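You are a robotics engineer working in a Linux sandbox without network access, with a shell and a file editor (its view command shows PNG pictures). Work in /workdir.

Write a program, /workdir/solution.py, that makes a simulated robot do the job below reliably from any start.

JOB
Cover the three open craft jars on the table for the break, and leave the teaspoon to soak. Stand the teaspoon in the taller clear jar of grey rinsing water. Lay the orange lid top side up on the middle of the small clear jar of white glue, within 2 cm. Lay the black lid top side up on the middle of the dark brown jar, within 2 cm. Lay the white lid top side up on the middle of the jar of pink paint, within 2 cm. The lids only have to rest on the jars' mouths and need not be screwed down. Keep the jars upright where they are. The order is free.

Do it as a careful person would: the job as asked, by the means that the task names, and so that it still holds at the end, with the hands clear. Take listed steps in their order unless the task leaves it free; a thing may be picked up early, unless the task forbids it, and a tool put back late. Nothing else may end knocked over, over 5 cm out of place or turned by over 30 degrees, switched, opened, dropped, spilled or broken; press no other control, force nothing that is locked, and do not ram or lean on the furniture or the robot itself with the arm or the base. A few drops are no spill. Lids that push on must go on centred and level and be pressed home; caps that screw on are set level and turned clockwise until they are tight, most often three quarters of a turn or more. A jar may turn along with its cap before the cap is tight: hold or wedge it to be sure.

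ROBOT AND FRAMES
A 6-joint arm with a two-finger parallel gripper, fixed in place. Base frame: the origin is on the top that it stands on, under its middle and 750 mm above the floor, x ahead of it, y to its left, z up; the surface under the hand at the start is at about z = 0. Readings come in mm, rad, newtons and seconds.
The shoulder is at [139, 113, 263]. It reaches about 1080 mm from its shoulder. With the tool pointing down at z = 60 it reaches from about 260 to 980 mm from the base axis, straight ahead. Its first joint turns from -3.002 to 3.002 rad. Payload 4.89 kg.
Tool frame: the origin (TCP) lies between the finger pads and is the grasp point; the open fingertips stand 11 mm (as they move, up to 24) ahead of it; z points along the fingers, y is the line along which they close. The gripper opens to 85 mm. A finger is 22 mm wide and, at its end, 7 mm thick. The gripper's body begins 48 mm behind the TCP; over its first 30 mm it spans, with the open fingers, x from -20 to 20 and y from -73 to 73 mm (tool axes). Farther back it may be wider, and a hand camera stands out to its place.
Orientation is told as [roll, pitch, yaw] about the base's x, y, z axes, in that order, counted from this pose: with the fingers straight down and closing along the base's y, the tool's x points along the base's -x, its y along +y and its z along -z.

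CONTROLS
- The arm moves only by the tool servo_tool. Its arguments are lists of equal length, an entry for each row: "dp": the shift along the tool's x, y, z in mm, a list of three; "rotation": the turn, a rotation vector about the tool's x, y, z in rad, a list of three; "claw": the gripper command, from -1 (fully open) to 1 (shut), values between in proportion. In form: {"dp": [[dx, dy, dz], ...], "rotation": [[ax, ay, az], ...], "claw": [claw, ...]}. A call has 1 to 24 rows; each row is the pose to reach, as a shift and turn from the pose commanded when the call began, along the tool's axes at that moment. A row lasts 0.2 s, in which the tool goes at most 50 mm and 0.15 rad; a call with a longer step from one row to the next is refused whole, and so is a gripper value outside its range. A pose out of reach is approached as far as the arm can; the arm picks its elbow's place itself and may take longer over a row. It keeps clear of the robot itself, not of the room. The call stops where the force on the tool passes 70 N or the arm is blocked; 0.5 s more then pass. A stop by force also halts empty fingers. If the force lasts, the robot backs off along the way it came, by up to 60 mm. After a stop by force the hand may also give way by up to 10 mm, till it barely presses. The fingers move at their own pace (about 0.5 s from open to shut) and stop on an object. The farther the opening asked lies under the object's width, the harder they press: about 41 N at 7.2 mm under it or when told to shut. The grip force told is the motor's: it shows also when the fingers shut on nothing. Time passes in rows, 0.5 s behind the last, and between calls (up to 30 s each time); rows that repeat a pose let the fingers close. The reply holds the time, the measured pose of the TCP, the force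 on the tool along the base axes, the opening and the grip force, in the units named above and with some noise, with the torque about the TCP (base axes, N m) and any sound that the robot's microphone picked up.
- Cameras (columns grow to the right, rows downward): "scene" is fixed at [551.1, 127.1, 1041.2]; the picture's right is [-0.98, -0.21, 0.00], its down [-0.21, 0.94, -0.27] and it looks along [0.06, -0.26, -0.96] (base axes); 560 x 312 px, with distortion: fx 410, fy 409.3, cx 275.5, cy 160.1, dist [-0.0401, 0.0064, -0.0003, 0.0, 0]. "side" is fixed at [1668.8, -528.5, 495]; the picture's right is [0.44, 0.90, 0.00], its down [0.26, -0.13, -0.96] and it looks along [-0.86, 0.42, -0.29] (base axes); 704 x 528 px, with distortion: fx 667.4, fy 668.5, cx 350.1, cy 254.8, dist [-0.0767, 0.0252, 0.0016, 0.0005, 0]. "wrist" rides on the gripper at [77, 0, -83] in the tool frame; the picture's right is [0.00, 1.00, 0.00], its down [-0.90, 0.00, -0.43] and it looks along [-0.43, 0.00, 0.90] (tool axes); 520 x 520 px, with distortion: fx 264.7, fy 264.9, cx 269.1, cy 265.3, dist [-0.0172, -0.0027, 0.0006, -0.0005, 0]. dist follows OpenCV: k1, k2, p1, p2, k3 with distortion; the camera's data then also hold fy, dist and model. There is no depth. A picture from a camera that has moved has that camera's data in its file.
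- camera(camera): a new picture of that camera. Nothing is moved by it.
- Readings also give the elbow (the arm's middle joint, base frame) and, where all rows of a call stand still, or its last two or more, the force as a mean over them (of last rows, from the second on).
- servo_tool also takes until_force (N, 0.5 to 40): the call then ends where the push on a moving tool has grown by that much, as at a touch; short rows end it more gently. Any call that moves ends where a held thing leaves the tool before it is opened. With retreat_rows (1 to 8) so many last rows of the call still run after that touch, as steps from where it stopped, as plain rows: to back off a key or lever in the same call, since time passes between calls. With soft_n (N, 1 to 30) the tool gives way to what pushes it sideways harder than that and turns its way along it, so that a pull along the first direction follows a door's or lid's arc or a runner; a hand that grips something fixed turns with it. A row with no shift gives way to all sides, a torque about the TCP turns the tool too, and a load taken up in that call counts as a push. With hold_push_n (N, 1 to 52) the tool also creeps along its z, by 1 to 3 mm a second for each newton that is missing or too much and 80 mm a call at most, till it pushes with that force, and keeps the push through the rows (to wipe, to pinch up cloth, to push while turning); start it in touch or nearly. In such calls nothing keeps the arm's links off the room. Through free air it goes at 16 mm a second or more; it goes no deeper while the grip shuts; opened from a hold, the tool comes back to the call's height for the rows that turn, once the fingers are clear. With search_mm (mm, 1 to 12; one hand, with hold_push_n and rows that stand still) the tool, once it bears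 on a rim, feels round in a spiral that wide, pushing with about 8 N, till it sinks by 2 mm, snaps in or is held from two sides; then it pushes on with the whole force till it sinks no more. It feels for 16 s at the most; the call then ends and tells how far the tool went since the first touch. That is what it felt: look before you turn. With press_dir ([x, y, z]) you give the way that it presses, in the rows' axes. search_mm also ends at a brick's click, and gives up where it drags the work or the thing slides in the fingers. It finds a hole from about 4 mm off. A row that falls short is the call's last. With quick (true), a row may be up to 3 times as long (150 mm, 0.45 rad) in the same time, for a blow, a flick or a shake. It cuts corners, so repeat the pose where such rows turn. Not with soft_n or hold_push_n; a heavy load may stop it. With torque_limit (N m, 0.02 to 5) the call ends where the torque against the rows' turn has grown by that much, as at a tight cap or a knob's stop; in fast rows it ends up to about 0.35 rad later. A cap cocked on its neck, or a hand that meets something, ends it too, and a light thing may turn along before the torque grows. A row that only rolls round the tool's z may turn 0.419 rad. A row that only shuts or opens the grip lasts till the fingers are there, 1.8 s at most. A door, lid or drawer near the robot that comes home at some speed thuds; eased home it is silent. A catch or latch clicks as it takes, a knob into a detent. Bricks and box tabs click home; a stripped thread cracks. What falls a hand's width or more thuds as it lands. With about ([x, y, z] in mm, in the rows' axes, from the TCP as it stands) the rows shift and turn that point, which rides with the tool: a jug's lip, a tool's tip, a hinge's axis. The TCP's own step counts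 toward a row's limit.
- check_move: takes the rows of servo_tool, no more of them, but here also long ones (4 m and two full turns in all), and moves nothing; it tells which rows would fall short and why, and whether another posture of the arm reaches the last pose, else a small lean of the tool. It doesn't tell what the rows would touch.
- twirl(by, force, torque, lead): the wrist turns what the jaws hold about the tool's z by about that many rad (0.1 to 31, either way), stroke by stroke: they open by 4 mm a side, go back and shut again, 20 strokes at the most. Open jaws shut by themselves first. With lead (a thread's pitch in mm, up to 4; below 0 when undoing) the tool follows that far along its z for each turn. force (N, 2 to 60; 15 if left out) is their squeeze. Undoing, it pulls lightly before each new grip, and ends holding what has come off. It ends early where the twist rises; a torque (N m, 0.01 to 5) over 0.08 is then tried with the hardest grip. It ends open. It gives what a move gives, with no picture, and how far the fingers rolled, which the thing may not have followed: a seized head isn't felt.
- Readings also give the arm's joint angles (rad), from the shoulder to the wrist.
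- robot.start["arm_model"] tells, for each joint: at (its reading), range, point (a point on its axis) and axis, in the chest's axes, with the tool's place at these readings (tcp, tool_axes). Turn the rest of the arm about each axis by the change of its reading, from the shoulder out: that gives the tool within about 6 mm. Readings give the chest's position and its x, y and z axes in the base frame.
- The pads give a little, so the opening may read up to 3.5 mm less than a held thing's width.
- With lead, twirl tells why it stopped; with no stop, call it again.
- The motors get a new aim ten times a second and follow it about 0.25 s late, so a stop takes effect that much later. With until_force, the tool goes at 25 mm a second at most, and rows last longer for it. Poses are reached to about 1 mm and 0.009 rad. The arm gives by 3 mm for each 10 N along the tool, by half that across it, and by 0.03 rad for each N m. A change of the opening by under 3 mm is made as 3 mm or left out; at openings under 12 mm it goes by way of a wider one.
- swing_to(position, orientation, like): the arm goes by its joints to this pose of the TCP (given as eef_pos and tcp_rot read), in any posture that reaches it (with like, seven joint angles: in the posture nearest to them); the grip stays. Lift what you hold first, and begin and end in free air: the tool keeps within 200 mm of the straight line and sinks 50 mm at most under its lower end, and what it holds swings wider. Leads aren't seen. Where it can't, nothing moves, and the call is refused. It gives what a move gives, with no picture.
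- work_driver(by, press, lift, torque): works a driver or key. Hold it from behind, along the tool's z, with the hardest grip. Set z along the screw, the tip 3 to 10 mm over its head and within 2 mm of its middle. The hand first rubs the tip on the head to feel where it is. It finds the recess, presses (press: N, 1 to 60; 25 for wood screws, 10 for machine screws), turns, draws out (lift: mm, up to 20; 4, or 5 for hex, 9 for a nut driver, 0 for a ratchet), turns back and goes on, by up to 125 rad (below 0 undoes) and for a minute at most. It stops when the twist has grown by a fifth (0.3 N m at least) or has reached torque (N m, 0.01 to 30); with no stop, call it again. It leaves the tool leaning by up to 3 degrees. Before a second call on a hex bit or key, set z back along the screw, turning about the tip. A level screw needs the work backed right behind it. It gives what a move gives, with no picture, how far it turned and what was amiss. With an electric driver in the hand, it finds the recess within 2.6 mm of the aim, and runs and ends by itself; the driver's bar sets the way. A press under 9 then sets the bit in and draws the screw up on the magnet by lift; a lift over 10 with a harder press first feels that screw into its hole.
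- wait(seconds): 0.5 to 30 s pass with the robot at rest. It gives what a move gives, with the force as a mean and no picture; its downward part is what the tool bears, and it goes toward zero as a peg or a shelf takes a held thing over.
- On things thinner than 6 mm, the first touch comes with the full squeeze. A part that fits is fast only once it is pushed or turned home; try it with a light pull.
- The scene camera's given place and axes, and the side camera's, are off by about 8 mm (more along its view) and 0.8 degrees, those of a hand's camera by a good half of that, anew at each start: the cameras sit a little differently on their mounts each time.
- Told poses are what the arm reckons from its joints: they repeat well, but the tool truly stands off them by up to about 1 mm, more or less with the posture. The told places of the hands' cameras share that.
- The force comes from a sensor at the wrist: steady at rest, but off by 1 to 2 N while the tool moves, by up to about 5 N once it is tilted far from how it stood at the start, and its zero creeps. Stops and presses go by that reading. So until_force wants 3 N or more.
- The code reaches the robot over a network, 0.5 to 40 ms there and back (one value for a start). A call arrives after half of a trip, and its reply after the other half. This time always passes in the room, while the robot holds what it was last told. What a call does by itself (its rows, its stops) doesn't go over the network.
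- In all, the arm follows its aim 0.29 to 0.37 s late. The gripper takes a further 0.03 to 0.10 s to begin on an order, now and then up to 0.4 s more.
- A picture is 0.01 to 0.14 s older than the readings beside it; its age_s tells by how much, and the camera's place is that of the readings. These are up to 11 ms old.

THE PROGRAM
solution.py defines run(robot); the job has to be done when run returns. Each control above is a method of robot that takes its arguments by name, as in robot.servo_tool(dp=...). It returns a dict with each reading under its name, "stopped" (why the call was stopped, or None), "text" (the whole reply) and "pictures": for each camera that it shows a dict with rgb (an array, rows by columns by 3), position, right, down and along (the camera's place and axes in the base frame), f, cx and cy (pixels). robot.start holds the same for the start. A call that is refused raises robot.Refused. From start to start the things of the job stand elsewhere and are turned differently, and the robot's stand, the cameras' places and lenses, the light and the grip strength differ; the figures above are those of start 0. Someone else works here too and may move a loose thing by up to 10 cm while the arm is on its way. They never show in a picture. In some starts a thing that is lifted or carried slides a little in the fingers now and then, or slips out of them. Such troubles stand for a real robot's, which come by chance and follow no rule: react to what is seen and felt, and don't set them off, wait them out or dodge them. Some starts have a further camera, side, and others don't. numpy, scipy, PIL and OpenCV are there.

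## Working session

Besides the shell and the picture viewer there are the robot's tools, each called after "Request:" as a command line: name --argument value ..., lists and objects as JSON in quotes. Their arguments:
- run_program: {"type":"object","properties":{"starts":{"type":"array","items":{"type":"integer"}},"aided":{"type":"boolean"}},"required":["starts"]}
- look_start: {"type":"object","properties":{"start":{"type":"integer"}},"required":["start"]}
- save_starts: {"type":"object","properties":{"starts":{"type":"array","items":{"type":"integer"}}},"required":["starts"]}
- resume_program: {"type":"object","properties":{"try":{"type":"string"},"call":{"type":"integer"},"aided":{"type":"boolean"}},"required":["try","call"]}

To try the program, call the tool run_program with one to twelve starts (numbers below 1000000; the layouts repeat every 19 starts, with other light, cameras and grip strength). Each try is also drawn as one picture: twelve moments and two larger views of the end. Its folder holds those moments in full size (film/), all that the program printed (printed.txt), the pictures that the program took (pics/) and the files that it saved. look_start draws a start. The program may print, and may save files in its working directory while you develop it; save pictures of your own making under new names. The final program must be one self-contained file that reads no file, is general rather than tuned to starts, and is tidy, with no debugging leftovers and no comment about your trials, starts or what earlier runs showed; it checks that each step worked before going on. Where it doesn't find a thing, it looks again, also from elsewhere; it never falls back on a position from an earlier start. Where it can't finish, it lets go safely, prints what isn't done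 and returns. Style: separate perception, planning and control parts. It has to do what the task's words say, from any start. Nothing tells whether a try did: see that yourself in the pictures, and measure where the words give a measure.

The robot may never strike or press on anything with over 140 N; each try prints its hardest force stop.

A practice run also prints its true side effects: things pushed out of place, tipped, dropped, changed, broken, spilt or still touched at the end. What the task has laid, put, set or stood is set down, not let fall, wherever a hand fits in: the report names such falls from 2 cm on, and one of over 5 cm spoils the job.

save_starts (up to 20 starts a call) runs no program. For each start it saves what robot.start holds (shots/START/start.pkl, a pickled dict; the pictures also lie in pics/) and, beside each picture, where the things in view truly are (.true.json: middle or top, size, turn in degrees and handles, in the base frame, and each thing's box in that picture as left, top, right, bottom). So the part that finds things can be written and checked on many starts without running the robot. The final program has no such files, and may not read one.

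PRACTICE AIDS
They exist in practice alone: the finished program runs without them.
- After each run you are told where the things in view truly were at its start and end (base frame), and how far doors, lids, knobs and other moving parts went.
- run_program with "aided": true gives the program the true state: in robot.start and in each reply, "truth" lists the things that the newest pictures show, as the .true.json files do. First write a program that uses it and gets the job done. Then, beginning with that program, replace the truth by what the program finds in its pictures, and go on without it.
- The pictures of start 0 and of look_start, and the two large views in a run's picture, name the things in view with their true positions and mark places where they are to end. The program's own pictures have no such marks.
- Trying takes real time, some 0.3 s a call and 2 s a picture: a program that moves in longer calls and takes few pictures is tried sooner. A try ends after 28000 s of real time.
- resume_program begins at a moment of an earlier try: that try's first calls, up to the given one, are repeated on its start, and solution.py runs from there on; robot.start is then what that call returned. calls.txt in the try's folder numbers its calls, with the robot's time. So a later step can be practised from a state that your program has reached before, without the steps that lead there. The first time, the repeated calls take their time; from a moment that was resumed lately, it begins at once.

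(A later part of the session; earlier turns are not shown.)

```bash
cd /workdir && ls && ls runs | tail -30 && wc -l src/* && cat build.sh && cat src/a_head.py src/b_view.py
```

```text
build.sh
crop.py
dev
ld.py
lg.sh
mosaic.py
mounts.pkl
mounts2.pkl
pics
runs
shots
show.py
solution.py
src
start0
summ.py
t1.py
t10.py
t2.py
t3.py
t4.py
t5.py
t6.py
t7.py
t8.py
t9.py
view
004_start22
004_start23
004_start24
004_start25
004_start26
004_start27
004_start28
004_start29
004_start30
005_start31
005_start32
005_start33
005_start34
005_start35
005_start36
005_start37
006_start0
007_start0
007_start2
007_start3
008_start0
008_start1
009_start11
009_start15
009_start3
009_start4
009_start5
009_start6
009_start7
009_start8
  172 src/a_head.py
  198 src/b_view.py
  322 src/c_find.py
  326 src/d_plan.py
  358 src/e_control.py
   40 src/z_dev.py
 1416 total
#!/bin/bash
cd /workdir
if [ "$1" = final ]; then cat src/[a-y]_*.py | grep -v '#DEV' > solution.py; else cat src/[a-z]_*.py > solution.py; fi
python3 -c "import ast;ast.parse(open('solution.py').read())" && wc -l solution.py
"""Cover three craft jars with their lids and stand a teaspoon in the rinsing water.

Perception finds the things in pictures of the wrist camera, planning chooses
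grasps and routes that the arm can reach without touching anything else, and
control carries them out, checking each step by sight and touch.

Lengths are in mm and angles in rad.  A pose is a 4 x 4 matrix, and most
functions also take stacks of them.  A lid's frame lies in the middle of its
open underside, a jar's in the middle of its foot, and the spoon's on the table
under its middle, with x towards the bowl.
"""
import copy
import itertools
from functools import cached_property
from typing import NamedTuple

import cv2
import numpy as np
from scipy import ndimage, optimize
from scipy.spatial.transform import Rotation


# ----------------------------------------------------------------------------
# Geometry
# ----------------------------------------------------------------------------

X, Y, UP = np.eye(3)
FLAT = X + Y
DOWN = np.diag([-1.0, 1.0, -1.0, 1.0])      # the tool with its fingers straight down
DEGREE = np.pi / 180
inverse = np.linalg.inv


def dot(a, b):
    return np.sum(a * b, axis=-1)


def length(v):
    return np.linalg.norm(v, axis=-1)


def unit(v):
    return v / np.maximum(length(v), 1e-9)[..., None]


def along(axis, amounts):
    return np.multiply.outer(amounts, axis)


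def shift(vector):
    vector = np.asarray(vector, float)
    pose = np.tile(np.eye(4), vector.shape[:-1] + (1, 1))
    pose[..., :3, 3] = vector
    return pose


def turn(rotation_vector):
    vector = np.array(rotation_vector, float)
    pose = np.tile(np.eye(4), vector.shape[:-1] + (1, 1))
    pose[..., :3, :3] = Rotation.from_rotvec(vector.reshape(-1, 3)).as_matrix().reshape(vector.shape + (3,))
    return pose


def about(axis, angles):
    return turn(along(axis, angles))


def place(pose):
    return pose[..., :3, 3]


def heading(pose, axis):
    """The direction of one of a pose's own axes."""
    return pose[..., :3, :3] @ axis


def rotation(pose):
    vectors = Rotation.from_matrix(pose[..., :3, :3].reshape(-1, 3, 3)).as_rotvec()
    return vectors.reshape(pose.shape[:-2] + (3,))


def slope(pose):
    """The angle between a pose's z axis and the vertical."""
    return np.arccos(np.clip(pose[..., 2, 2], -1, 1))


def carry(pose, points):
    return points @ np.swapaxes(pose[..., :3, :3], -1, -2) + pose[..., None, :3, 3]


def raised(pose, heights):
    return shift(along(UP, heights)) @ pose


def moved_to(pose, position):
    return shift(position - place(pose)) @ pose


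def between(first, second, fractions):
    step = inverse(first) @ second
    return first @ shift(along(place(step), fractions)) @ turn(along(rotation(step), fractions))


def combinations(*values):
    """Every combination of the given values, as one flat array for each."""
    return [grid.ravel() for grid in np.meshgrid(*values, indexing="ij")]


def circle(radii, height, count=72):
    angles = np.linspace(0, 2 * np.pi, count, endpoint=False)
    return along(np.column_stack([np.cos(angles), np.sin(angles), 0 * angles]), radii) + height * UP


# ----------------------------------------------------------------------------
# What the things and the hand look like
# ----------------------------------------------------------------------------

class Round(NamedTuple):
    radius: float
    height: float
    rings: tuple        # radius and height of each circle that shows as an edge
    tint: tuple         # ranges of brightness, redness and blueness against the tablecloth
    sure: float         # the share of its edges that has to be seen


LID_RADIUS, LID_HEIGHT = 31.5, 14.0
LID_EDGE = ((31.2, 12.0),)
JAR_HEIGHT = 50.0
FILLED_JAR = ((27.0, 21.0), (28.3, JAR_HEIGHT))
SEAT_HEIGHT = 43.0                          # of a lid's underside when it sits over a jar's mouth
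WATER_FLOOR = 4.0

ROUND = {
    "orange lid": Round(LID_RADIUS, LID_HEIGHT, LID_EDGE, ((0.35, 1.1), (0.25, 1.0), (-0.9, -0.3)), 0.7),
    "black lid": Round(LID_RADIUS, LID_HEIGHT, LID_EDGE, ((0.15, 0.5), (-0.15, 0.15), (-0.12, 0.2)), 0.75),
    "white lid": Round(LID_RADIUS, LID_HEIGHT, LID_EDGE, ((0.7, 1.6), (-0.1, 0.12), (-0.14, 0.12)), 0.75),
    "glue jar": Round(29.0, JAR_HEIGHT, FILLED_JAR, ((0.55, 1.6), (-0.08, 0.15), (-0.2, 0.08)), 0.42),
    "brown jar": Round(29.0, JAR_HEIGHT, ((28.5, JAR_HEIGHT),), ((0.0, 0.2), (-0.1, 1.5), (-1.0, 0.05)), 0.65),
    "paint jar": Round(29.0, JAR_HEIGHT, FILLED_JAR, ((0.45, 1.2), (0.2, 0.9), (0.08, 0.45)), 0.4),
    "water jar": Round(37.0, 80.0, ((34.3, 42.0), (36.5, 80.0)), ((0.45, 0.95), (-0.12, 0.1), (-0.1, 0.1)), 0.42),
}
JAR_OF = {"orange lid": "glue jar", "black lid": "brown jar", "white lid": "paint jar"}
WATER, SPOON = "water jar", "teaspoon"

SPOON_SHAPE = np.array([                    # station along the spoon, half width, height of its edge
    (-70, 1.3, 2.0), (-68, 3.4, 2.0), (-64, 4.2, 2.2), (-48, 3.7, 3.5), (-36, 3.4, 5.0), (-24, 2.8, 7.5),
    (-10, 2.3, 11.2), (6, 1.9, 13.5), (15, 1.8, 14.0), (20, 2.3, 13.0), (23, 3.2, 11.5), (26, 6.0, 10.5),
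    (30, 9.8, 10.5), (35, 12.5, 10.5), (40, 13.8, 10.5), (45, 14.2, 10.5), (50, 13.5, 10.5), (55, 12.3, 10.5),
    (60, 10.2, 10.5), (65, 7.3, 10.5), (68, 3.8, 10.5), (70, 0.5, 10.5)])
BOWL, SPOON_TIP = 46.0, 70.0

LENS = np.array([77.0, 0.0, -83.0])         # the wrist camera's nominal place on the tool
WIDE, LID_RELEASE, SPOON_OPENING = 85.0, 78.0, 28.0
PAD_HALF_WIDTH, PAD_THICKNESS = 11.0, 7.0
PLATE_MIDDLE, PLATE_HALF = np.array([25.0, -50.0, 50.0]), np.array([135.0, 170.0, 52.0])     # the robot's own stand
POST, POST_RADIUS = np.array([-70.0, -165.0, 0.0]), 28.0


def spoon_spine(stations):
    return along(X, stations) + along(UP, np.interp(stations, SPOON_SHAPE[:, 0], SPOON_SHAPE[:, 2]))


def plate_distance(points):
    return length(np.maximum(np.abs(points - PLATE_MIDDLE) - PLATE_HALF, 0))


def fingertip(opening):
    """How far the fingertips stand ahead of the TCP: they swing on an arc as they open."""
    def rise(width):
        return 1 - np.sqrt(1 - ((width / 2 - 5) / 57) ** 2)
    return 24.0 - 13.0 * rise(opening) / rise(WIDE)


# ----------------------------------------------------------------------------
# Perception: pictures
# ----------------------------------------------------------------------------

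class Grid:
    """A regular raster over the table."""

    def __init__(self, points, margin, step):
        points = np.reshape(points, (-1, 3))[:, :2]
        self.low, self.step = points.min(0) - margin, step
        self.shape = tuple(np.ceil((points.max(0) + margin - self.low) / step).astype(int).tolist()[::-1])

    def point(self, row, column):
        return along(X, self.low[0] + self.step * column) + along(Y, self.low[1] + self.step * row)

    def cell(self, points):
        """Row and column of the points, not rounded."""
        return np.moveaxis((points[..., 1::-1] - self.low[::-1]) / self.step, -1, 0)

    def points(self):
        return self.point(*np.indices(self.shape))


class View:
    """A wrist picture, freed of distortion, with the hand and its load masked out."""

    def __init__(self, picture, tool, opening, mount, load=None):
        self.lens = np.array([[picture["f"], 0, picture["cx"]],
                              [0, picture.get("fy", picture["f"]), picture["cy"]], [0, 0, 1]])
        distortion = np.array(picture.get("dist", np.zeros(5)), float)
        maps = cv2.initUndistortRectifyMap(self.lens, distortion, None, self.lens,
                                           picture["rgb"].shape[1::-1], cv2.CV_32FC1)
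        self.rgb = np.float32(cv2.remap(picture["rgb"], *maps, cv2.INTER_CUBIC, borderMode=cv2.BORDER_REPLICATE) / 255)
        axes = np.column_stack([picture[key] for key in ("right", "down", "along")])
        self.told = shift(picture["position"]) @ turn(Rotation.from_matrix(axes).as_rotvec())
        self.tool, self.opening, self.load = tool, opening, load
        self.remount(mount)

    def remount(self, mount):
        """Correct the camera's told pose by the error of its mount."""
        self.camera = self.told @ mount
        self.free = np.pad(np.ones(np.subtract(self.rgb.shape[:2], 4), np.uint8), 2)
        half, tip = self.opening / 2, fingertip(self.opening)
        pad = [(x, half + y, tip + z) for x in (-12, 12) for y in (-1, 9) for z in (1, -40)]
        link = [(x, y, z) for x in (-20, 20) for y, z in ((half - 1, tip - 38), (half + 26, tip - 38), (8, -66), (76, -66))]
        body = [(x, y, z) for x in (-20, 20) for y in (0, 40) for z in (-46, -66)]
        parts = [np.multiply(part, (1, side, 1)) for part in (pad, link, body) for side in (1, -1)]
        for part in parts + ([] if self.load is None else [self.load]):
            corners = np.int32(np.rint(self.project(carry(self.tool, part))))
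            cv2.fillConvexPoly(self.free, cv2.convexHull(corners), 0)

    def project(self, points):
        local = (points - place(self.camera)) @ (self.camera[:3, :3] @ self.lens.T)
        return np.clip(local[..., :2] / np.maximum(local[..., 2:], 1.0), -9999, 9999)

    def read(self, image, pixels):
        """The image's values at the pixels, and which of these are in free sight."""
        flat = np.float32(pixels).reshape(-1, 2)
        rows = np.pad(flat, ((0, -len(flat) % 256), (0, 0))).reshape(-1, 256, 2)
        values = cv2.remap(image, rows, None, cv2.INTER_LINEAR).reshape(rows.size // 2, -1)
        seen = cv2.remap(self.free, rows, None, cv2.INTER_NEAREST).ravel() > 0
        return values[:len(flat)].reshape(pixels.shape[:-1] + (-1,)), seen[:len(flat)].reshape(pixels.shape[:-1])

    def colours(self, points):
        values, seen = self.read(self.rgb, self.project(points))
        return values[seen]

    def sees(self, points, slant=1.1):
        """Whether most of the points are in sight, from steeply enough above."""
        ray = place(self.camera) - points.mean(0)
        return length(ray * FLAT) < slant * ray[2] and len(self.colours(points)) > 0.6 * len(points)

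    def from_above(self, grid, height, image=None, slant=1.1):
        """The picture laid onto a level plane, and where on it the picture holds."""
        corner = np.r_[grid.low, height] - place(self.camera)
        warp = self.lens @ self.camera[:3, :3].T @ np.column_stack([grid.step * X, grid.step * Y, corner])
        near = np.zeros(grid.shape, np.uint8)
        nadir = np.rint(-corner[:2] / grid.step).astype(int).tolist()
        cv2.circle(near, nadir, int(max(-slant * corner[2] / grid.step, 0)), 1, -1)
        flat, free = (cv2.warpPerspective(source, warp, grid.shape[::-1], flags=way | cv2.WARP_INVERSE_MAP)
                      for source, way in ((self.rgb if image is None else image, cv2.INTER_LINEAR),
                                          (self.free, cv2.INTER_NEAREST)))
        return flat, (free & near) > 0

    @cached_property
    def smooth(self):
        return blur(self.rgb, 0.8)

    @cached_property
    def level(self):
        return log_level(self.rgb)

    @cached_property
    def edges(self):
        return edge_field(self.level, 0.02)

    @cached_property
    def relative(self):
        """The colours against the light ground of the tablecloth nearby."""
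        grey = self.rgb.mean(-1)
        pale = (np.ptp(self.rgb, axis=-1) < 0.4 * self.rgb.max(-1)) & (self.free > 0)
        pale &= grey >= np.percentile(grey[pale], 60) if pale.any() else True
        cast = np.median(self.rgb[pale] / (grey[pale, None] + 1e-3), axis=0) if pale.any() else 1.0
        ground = ndimage.percentile_filter(cv2.resize(grey, None, fx=0.125, fy=0.125, interpolation=cv2.INTER_AREA), 80, 15)
        ground = np.maximum(cv2.resize(blur(ground, 2), grey.shape[::-1]), 0.5 * np.percentile(grey, 90))
        return np.float32(self.rgb / cast / (ground[..., None] + 1e-3))

    @cached_property
    def cloth(self):
        """Where the picture has the pale, nearly grey colours of the tablecloth."""
        colour = blur(self.relative, 1.0)
        return np.uint8((np.ptp(colour, axis=-1) < 0.25 * colour.max(-1)) & (colour.mean(-1) > 0.36))


def blur(image, sigma):
    return cv2.GaussianBlur(image, (0, 0), sigma)


def erode(mask, size):
    return cv2.erode(np.uint8(mask), np.ones((size, size)), borderValue=0) > 0


def log_level(colour):
    return np.log(blur(colour, 0.8) + 0.08)


def edge_field(level, faint):
    """Edge directions as doubled angles; their length nears one where the contrast is well over faint."""
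    gx, gy = (cv2.Sobel(level, cv2.CV_32F, *order, scale=1 / 8) for order in ((1, 0), (0, 1)))
    xx, yy, xy = (cv2.transform(product, np.full((1, 3), 1 / 3)) for product in (gx * gx, gy * gy, gx * gy))
    return np.dstack([xx - yy, 2 * xy]) / (xx + yy + faint ** 2)[..., None]


def vertex(before, at, after):
    """Where a parabola through three samples peaks, counted from the middle one."""
    return 0.5 * (before - after) / np.minimum(before - 2 * at + after, -1e-9)


def peaks(score, spacing, count):
    rows, columns = np.nonzero((score == ndimage.maximum_filter(score, spacing)) & (score > 0))
    order = np.argsort(-score[rows, columns])[:count]
    return zip(rows[order], columns[order])


# ----------------------------------------------------------------------------
# Perception: the camera's mount
# ----------------------------------------------------------------------------

def match_pattern(views, reach, half=16):
    """Pairs of table points at which two views show the same patch of the cloth's pattern."""
    grid = Grid([place(view.camera) for view in views], 300, 1.5)
    flats = []
    for view in views:
        grey, seen = view.from_above(grid, 0.0, view.level.mean(-1), slant=1.0)
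        cloth = view.from_above(grid, 0.0, view.cloth)[0] > 0
        usable = erode(cloth, 2 * half + 1) & erode(seen, 2 * (half + reach) + 1)
        flats.append((grey - blur(grey, 6), usable[::24, ::24]))
    for (i, (first, in_first)), (j, (second, in_second)) in itertools.combinations(enumerate(flats), 2):
        for row, column in 24 * np.argwhere(in_first & in_second):
            patch, field = (image[row - size:row + size + 1, column - size:column + size + 1]
                            for image, size in ((first, half), (second, half + reach)))
            score = cv2.matchTemplate(field, patch, cv2.TM_CCOEFF_NORMED)
            r, c = np.unravel_index(score.argmax(), score.shape)
            if score[r, c] > 0.8 and 0 < min(r, c) and max(r, c) < 2 * reach:
                yield (i, j), (grid.point(row, column),
                               grid.point(row + r - reach + vertex(*score[r - 1:r + 2, c]),
                                          column + c - reach + vertex(*score[r, c - 1:c + 2])))


def calibrate(views):
    """The error of the camera's mount that makes the views agree on the tablecloth; None if they share too little."""
    def mount(values):
        return shift(values[:3]) @ turn(values[3:] / 500)

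    def gaps(values):
        cameras = told @ mount(values)
        rays = (cameras[pairs, :3, :3] @ local[..., None])[..., 0]
        origins = place(cameras)[pairs]
        hits = origins - rays * (origins[..., 2:] / rays[..., 2:])
        return np.r_[(hits[:, 0] - hits[:, 1])[:, :2].ravel(), values / 30]

    told, values = np.array([view.told for view in views]), np.zeros(6)
    for reach in (14, 4):
        for view in views:
            view.remount(mount(values))
        matches = list(match_pattern(views, reach))
        if len(matches) < 30:
            return None
        pairs, points = map(np.array, zip(*matches))
        cameras = (told @ mount(values))[pairs]
        local = ((points - place(cameras))[..., None, :] @ cameras[..., :3, :3])[..., 0, :]
        for loss, scale in (("soft_l1", 1.0), ("cauchy", 0.4)):
            values = optimize.least_squares(gaps, values, loss=loss, f_scale=scale).x
    for view in views:
        view.remount(mount(values))
    return mount(values)
```

```bash
cd /workdir && cat src/c_find.py
```

```text
# ----------------------------------------------------------------------------
# Perception: outlines
# ----------------------------------------------------------------------------

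SLIDING = (3, 3, 0, 0, 0, 0)
SLIDING_AND_TURNING = (3, 3, 0, 0, 0, 0.05)
LOOSE = (5, 5, 8, 0.2, 0.2, 0)
IN_FINGERS = (1, 0.5, 1, 0.005, 0.03, 0.005)


class Outline:
    """Closed curves on a thing that show as edges; those of a solid hide each other, save for the first."""

    def __init__(self, curves, solid=False):
        self.curves, self.solid = np.array(curves), solid
        self.points = self.curves.reshape(-1, 3)

    def trace(self, view, poses):
        """The outline's pixels and outward normals in a view."""
        pixels = view.project(carry(poses, self.points)).reshape(poses.shape[:-2] + self.curves.shape[:2] + (2,))
        normals = unit(np.roll(pixels, -1, -2) - np.roll(pixels, 1, -2))[..., ::-1] * (1, -1)
        normals *= np.sign(dot(normals, pixels - pixels.mean(-2, keepdims=True)).sum(-1))[..., None, None]
        if self.solid:
            hidden = dot(pixels - pixels[..., :1, :, :], normals)[..., None] < 0
            pixels, normals = (np.where(hidden, values[..., :1, :, :], values) for values in (pixels, normals))
        return (values.reshape(poses.shape[:-2] + (-1, 2)) for values in (pixels, normals))

    def support(self, views, poses):
        """The share of the outline that lies on edges of its own direction."""
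        total = weight = 0.0
        for view in views:
            pixels, normals = self.trace(view, poses)
            field, seen = view.read(view.edges, pixels)
            nx, ny = np.moveaxis(normals, -1, 0)
            total += ((field[..., 0] * (nx * nx - ny * ny) + field[..., 1] * 2 * nx * ny) * seen).mean(-1)
            weight += seen.mean(-1)
        return total / np.maximum(weight, 0.5)

    def snap(self, views, pose, freedom, swell=1.0, reaches=(4, 3, 2, 2), frame=None):
        """Fit the outline to the edges nearest to it, looking ever fewer pixels far.

        freedom holds the likely errors of the pose along and about the axes of frame
        (its own, unless given), and swell that of the outline's size in pixels.
        """
        def posed(values):
            step = values[..., :6] * freedom
            return frame @ shift(step[..., :3]) @ turn(step[..., 3:]) @ inverse(frame) @ pose

        frame, values = pose if frame is None else frame, np.zeros(7)
        for reach in reaches:
            slopes, gaps, weights = [], [], []
            for view in views:
                pixels, normals = self.trace(view, posed(values + np.vstack([np.zeros(7), 0.01 * np.eye(7)[:6]])))
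                gap, weight = nearest_edges(view, pixels[0] + normals[0] * swell * values[6], normals[0], reach)
                slopes.append(np.column_stack([dot(pixels[1:] - pixels[0], normals[0]).T / 0.01, np.full(len(gap), swell)]))
                gaps.append(gap)
                weights.append(weight)
            slopes, gaps, weights = map(np.concatenate, (slopes, gaps, weights))
            step = np.zeros(7)
            for _ in range(6):
                trusted = slopes.T * weights / (1 + ((gaps - slopes @ step) / (0.3 * reach)) ** 2)
                step = np.linalg.solve(trusted @ slopes + np.eye(7), trusted @ gaps - values)
            values += step
        return posed(values)


def nearest_edges(view, pixels, normals, reach, pitch=0.5):
    """How far along each normal the next clear edge lies, and how clear it is."""
    offsets = np.arange(-reach - 2 * pitch, reach + 2.5 * pitch, pitch)
    colour, seen = view.read(view.smooth, pixels[:, None] + normals[:, None] * offsets[:, None])
    contrast = length(colour[:, 2:] - colour[:, :-2]) / (2 * pitch) / (colour.mean((1, 2))[:, None] + 0.08)
    before, at, after = contrast[:, :-2], contrast[:, 1:-1], contrast[:, 2:]
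    crest = np.sqrt(at) * (at >= before) * (at >= after) * np.exp(-0.5 * (offsets[2:-2] / reach) ** 2)
    chosen = np.arange(len(pixels)), crest.argmax(1)
    gap = offsets[2:-2][chosen[1]] + pitch * np.clip(vertex(before[chosen], at[chosen], after[chosen]), -1, 1)
    return gap, seen.all(1) * (crest[chosen] > 0) * at[chosen] ** 2 / (at[chosen] ** 2 + 0.04 ** 2)


def spoon_curve():
    stations = np.r_[-70, -68, -64:20:3.0, 20:68:1.5, 68, 70]
    side = along(Y, np.interp(stations, SPOON_SHAPE[:, 0], SPOON_SHAPE[:, 1]))
    return np.vstack([spoon_spine(stations) - side, (spoon_spine(stations) + side)[::-1]])


OUTLINE = {name: Outline([circle(*ring) for ring in kind.rings]) for name, kind in ROUND.items()}
OUTLINE.update(dict.fromkeys(JAR_OF, Outline([circle(*LID_EDGE[0]), circle(LID_EDGE[0][0], 0.0)], solid=True)))
OUTLINE[SPOON] = Outline([spoon_curve()])


# ----------------------------------------------------------------------------
# Perception: finding the things
# ----------------------------------------------------------------------------

def ring_support(views, grid, radius, height):
    """For a level circle round each cell, the share of it that the views show as an edge."""
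    fields = np.zeros(grid.shape + (3,), np.float32)
    for view in views:
        colour, seen = view.from_above(grid, height)
        fields += np.dstack([edge_field(log_level(colour), 0.015 * grid.step), np.ones_like(seen)]) * erode(seen, 5)[..., None]
    reach = int(radius / grid.step) + 3
    x, y = np.meshgrid(*[np.arange(-reach, reach + 1)] * 2)
    ring, angle = np.exp(-2 * (np.hypot(x, y) - radius / grid.step) ** 2), 2 * np.arctan2(y, x)
    cos, sin, seen = (cv2.filter2D(field, -1, ring * factor / ring.sum(), borderType=cv2.BORDER_CONSTANT)
                      for field, factor in zip(cv2.split(fields), (np.cos(angle), np.sin(angle), 1)))
    return (cos + sin) / np.maximum(seen, 1.0)


def tint(views, points, centre):
    """Brightness, redness and blueness at the points, against the tablecloth round the centre."""
    surroundings = centre * FLAT + circle(np.linspace(42, 85, 8), 0.0, 36)
    tints = []
    for view in views:
        cloth = view.colours(surroundings)
        cloth = cloth[np.ptp(cloth, axis=1) < 0.4 * cloth.max(1)]
        if len(cloth) >= 20 and view.sees(points):
            ground = np.median(cloth[cloth.sum(1) >= np.percentile(cloth.sum(1), 65)], axis=0)
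            red, green, blue = colour = np.median(view.colours(points), axis=0) / ground + 1e-3
            tints.append((colour.mean(), (red - green) / colour.mean(), (blue - green) / colour.mean()))
    return np.median(tints, axis=0) if tints else None


def off_colour(views, name, pose):
    """How far the middle of a round thing at this pose is from the colour that it should have."""
    radius, height = ROUND[name].rings[0]
    middle = circle(radius * np.linspace(0.2, 0.75, 5), height, 24).reshape(-1, 3)
    seen = tint(views, carry(pose, middle), place(pose))
    return np.inf if seen is None else np.abs(seen - np.clip(seen, *np.transpose(ROUND[name].tint))).sum()


def ring_peaks(views, name, grid, base):
    """Level poses at this height whose rings show as edges round the right colour, with their scores."""
    support = np.mean([ring_support(views, grid, radius, base + height) for radius, height in ROUND[name].rings], axis=0)
    poses = [(shift(grid.point(*cell) + base * UP), support[cell]) for cell in peaks(support, 9, 14)]
    return ranked((pose, score - 2 * off_colour(views, name, pose)) for pose, score in poses)


def ranked(scored, least=0.0):
    return sorted((entry for entry in scored if entry[1] > least), key=lambda entry: -entry[1])


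def nearest_views(views, points, count=4):
    seeing = (view for view in views if view.sees(points))
    return sorted(seeing, key=lambda view: length(place(view.camera) - points.mean(0)))[:count]


def find_jar(views, name, grid):
    """Poses and scores of what may be this jar, open and upright on the table."""
    return [(OUTLINE[name].snap(nearest_views(views, carry(pose, OUTLINE[name].points[::8])) or views, pose, SLIDING), score)
            for pose, score in ring_peaks(views, name, grid, 0.0)[:4]]


def find_lid(views, name, grid):
    """Poses and scores of what may be this lid: flat on the table, or else lying on something."""
    outline, found = OUTLINE[name], []
    for base in (0.0, SEAT_HEIGHT + 2, 15.0, 30.0):
        for pose, _ in ring_peaks(views, name, grid, base)[:3]:
            near = nearest_views(views, carry(pose, outline.points[::8]))
            if len(near) > 1:
                pose = outline.snap(near, pose, LOOSE, swell=0.2, reaches=(8, 6, 4, 3, 2, 2))
                if abs(pose[2, 3]) < 4 and slope(pose) < 6 * DEGREE:
                    pose = outline.snap(near, shift(place(pose) * FLAT), SLIDING)
                if pose[2, 3] > -1:
                    found.append((pose, outline.support(near, pose) - 2 * off_colour(near, name, pose)))
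        if ranked(found, 0.85):
            break
    return ranked(found)


def dark_spots(views, grid, count):
    """The places that most look like the spoon's bowl: a small dark patch with lighter ground round it."""
    total, weight = np.zeros((2,) + grid.shape, np.float32)
    for view in views:
        grey, seen = view.from_above(grid, 10.0, np.minimum(view.relative.mean(-1), 0.7))
        total += grey * seen
        weight += seen
    grey = (total + 0.007) / (weight + 0.01)
    size = 2 * int(20 / grid.step) + 1
    grey = blur(grey, 4 / grid.step)
    hollow = cv2.morphologyEx(grey, cv2.MORPH_BLACKHAT, cv2.getStructuringElement(cv2.MORPH_ELLIPSE, (size, size)))
    return [grid.point(*cell) for cell in peaks(blur(hollow, 5 / grid.step), size // 2, count)]


def spoon_contrast(views, poses):
    """How clearly the handle and the bowl are each darker than what lies on both their sides."""
    stations = np.r_[-66:21:4.0, 28:68:3.0]
    half = np.interp(stations, SPOON_SHAPE[:, 0], SPOON_SHAPE[:, 1])
    sections = spoon_spine(stations)[:, None] + along(Y, np.outer(half, (-1, -0.65, 0, 0.65, 1)) + (-3.5, 0, 0, 0, 3.5))
    total = weight = 0.0
    for view in views:
        pixels = view.project(carry(poses, sections.reshape(-1, 3))).reshape(poses.shape[:-2] + (-1, 5, 2))
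        level, seen = view.read(view.level[..., 1], pixels)
        beside, inside = level[..., ::4, 0].min(-1), level[..., 1:4, 0]
        inside = np.where(stations < 25, inside.min(-1), inside[..., ::2].max(-1))
        total += np.tanh((beside - inside) / 0.2) * seen.all(-1)
        weight += seen.all(-1)
    contrast = np.maximum(total / np.maximum(weight, 1), 0)
    return np.sqrt(contrast[..., stations < 25].mean(-1) * contrast[..., stations > 25].mean(-1))


def spoon_score(views, poses):
    return np.sqrt(spoon_contrast(views, poses) * np.maximum(OUTLINE[SPOON].support(views, poses), 0))


def scores(score, views, poses):
    return np.concatenate([score(views, part) for part in np.array_split(poses, len(poses) // 500 + 1)])


def likeliest(score, views, poses):
    return poses[scores(score, views, poses).argmax()]


def on_cloth(views, points):
    """The share of the points that lie on the tablecloth."""
    return np.mean(np.concatenate([value[seen] for value, seen in (view.read(view.cloth, view.project(points)) for view in views)] + [[[0]]]))


def find_spoon(views, grid):
    """Poses and scores of what may be the spoon, lying on the table."""
    dx, dy, yaw = combinations([-5, 0, 5], [-3, 0, 3], np.arange(0, 360, 2) * DEGREE)
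    coarse = about(UP, yaw) @ shift(along(X, dx - BOWL) + along(Y, dy))
    dx, dy, yaw = combinations(np.arange(-6, 7, 1.5), np.arange(-3, 4), np.arange(-4, 5) * 0.7 * DEGREE)
    fine = shift(along(X, dx) + along(Y, dy)) @ about(UP, yaw)
    found = []
    for spot in dark_spots(views, grid, 6 + 3 * len(views)):
        near = nearest_views(views, spot + circle(30.0, 10.0))
        if near:
            pose = likeliest(spoon_contrast, near, shift(spot) @ coarse)
            for _ in range(2):
                pose = likeliest(spoon_score, near, pose @ fine)
            ground = on_cloth(near, carry(pose, circle(1.0, 0.0) * (75, 25, 0) + 10 * X))
            found.append((OUTLINE[SPOON].snap(near, pose, SLIDING_AND_TURNING, swell=0.5),
                          spoon_score(near, pose) * min(ground + 0.3, 1)))
    return ranked(found)


def sure(name):
    """The score from which a find is believed."""
    return 0.55 if name == SPOON else ROUND[name].sure


def find(views, name, grid):
    """Poses and scores of what may be the named thing, the likeliest first."""
    if name == SPOON:
        return find_spoon(views, grid)
    return find_lid(views, name, grid) if name in JAR_OF else find_jar(views, name, grid)


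# ----------------------------------------------------------------------------
# Perception: what the hand holds
# ----------------------------------------------------------------------------

def as_seen_from_tool(view):
    """The same picture in the tool's frame, with the load no longer masked."""
    twin = copy.copy(view)
    twin.told, twin.tool, twin.load = inverse(view.tool) @ view.told, np.eye(4), None
    twin.remount(inverse(view.told) @ view.camera)
    return twin


def held_pose(views, name, expected):
    """Where a thing sits in the fingers, in the tool's frame, and how well it is seen there.

    Between the flat pads it can only slide in their plane and turn about the line along which they close.
    """
    views, outline = [as_seen_from_tool(view) for view in views], OUTLINE[name]
    score = spoon_score if name == SPOON else outline.support
    pivot = shift(UP * (fingertip(views[0].opening) - 6))
    pose = expected
    for span in (1.0, 0.25):
        dx, dz, pitch = (span * values for values in combinations(np.arange(-15, 16, 3), np.arange(-12, 13, 3),
                                                                  np.arange(-32, 33, 4) * DEGREE))
        poses = shift(along(X, dx) + along(UP, dz)) @ pivot @ about(Y, pitch) @ inverse(pivot) @ pose
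        change = length(carry(poses, outline.points[::8]) - carry(expected, outline.points[::8])).mean(-1)
        pose = poses[np.argmax(scores(score, views, poses) - 0.003 * change)]
    frame = moved_to(np.eye(4), place(pose))
    pose = outline.snap(views, pose, IN_FINGERS, swell=0.2, frame=frame)
    return pose, score(views, pose)


# ----------------------------------------------------------------------------
# Perception: the table and what else stands on it
# ----------------------------------------------------------------------------

class Clutter:
    """The space that other things may fill: all above the table through which no view has seen the cloth."""
    LAYER, LAYERS = 10.0, 20

    def __init__(self, views, own):
        """own holds the middles and radii of places taken by things that are tracked by themselves."""
        self.grid = Grid([place(view.camera) for view in views], 300, 6.0)
        cloth, seen = np.sum([self.cloth_at(view, 0.0) for view in views], axis=0)
        labels, _ = ndimage.label(erode(cloth > 0.6 * seen, 3))
        cells = np.argwhere(labels == np.bincount(labels[labels > 0], minlength=1).argmax())
        self.table = cv2.fillConvexPoly(np.zeros(self.grid.shape, np.uint8), cv2.convexHull(np.int32(cells[:, ::-1])), 1) > 0
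        points = self.grid.points()
        other = self.table & (plate_distance(points) > 15)
        for centre, radius in own:
            other &= length((points - centre) * FLAT) > radius
        self.filled = np.tile(other, (self.LAYERS, 1, 1))
        self.carve(views)

    def cloth_at(self, view, height):
        cloth, seen = view.from_above(self.grid, height, view.cloth, slant=1.3)
        return (cloth > 0) & seen, seen

    def carve(self, views):
        for view, layer in itertools.product(views, range(self.LAYERS)):
            self.filled[layer] &= ~self.cloth_at(view, layer * self.LAYER)[0]
        self.filled = np.logical_and.accumulate(self.filled)
        self.gap = ndimage.distance_transform_edt(~self.filled, (self.LAYER, self.grid.step, self.grid.step)) - self.grid.step
        self.room = ndimage.distance_transform_edt(self.table & ~self.filled[0], self.grid.step)

    def distance(self, points):
        cells = [points[..., 2] / self.LAYER, *self.grid.cell(points)]
        above = np.maximum(points[..., 2] - self.LAYER * (self.LAYERS - 1), 0)
        return ndimage.map_coordinates(self.gap, cells, order=1, mode="nearest") + above

    def room_at(self, points):
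        """How far it is from these places to the nearest clutter or edge of the table."""
        return ndimage.map_coordinates(self.room, self.grid.cell(points), order=1)
```

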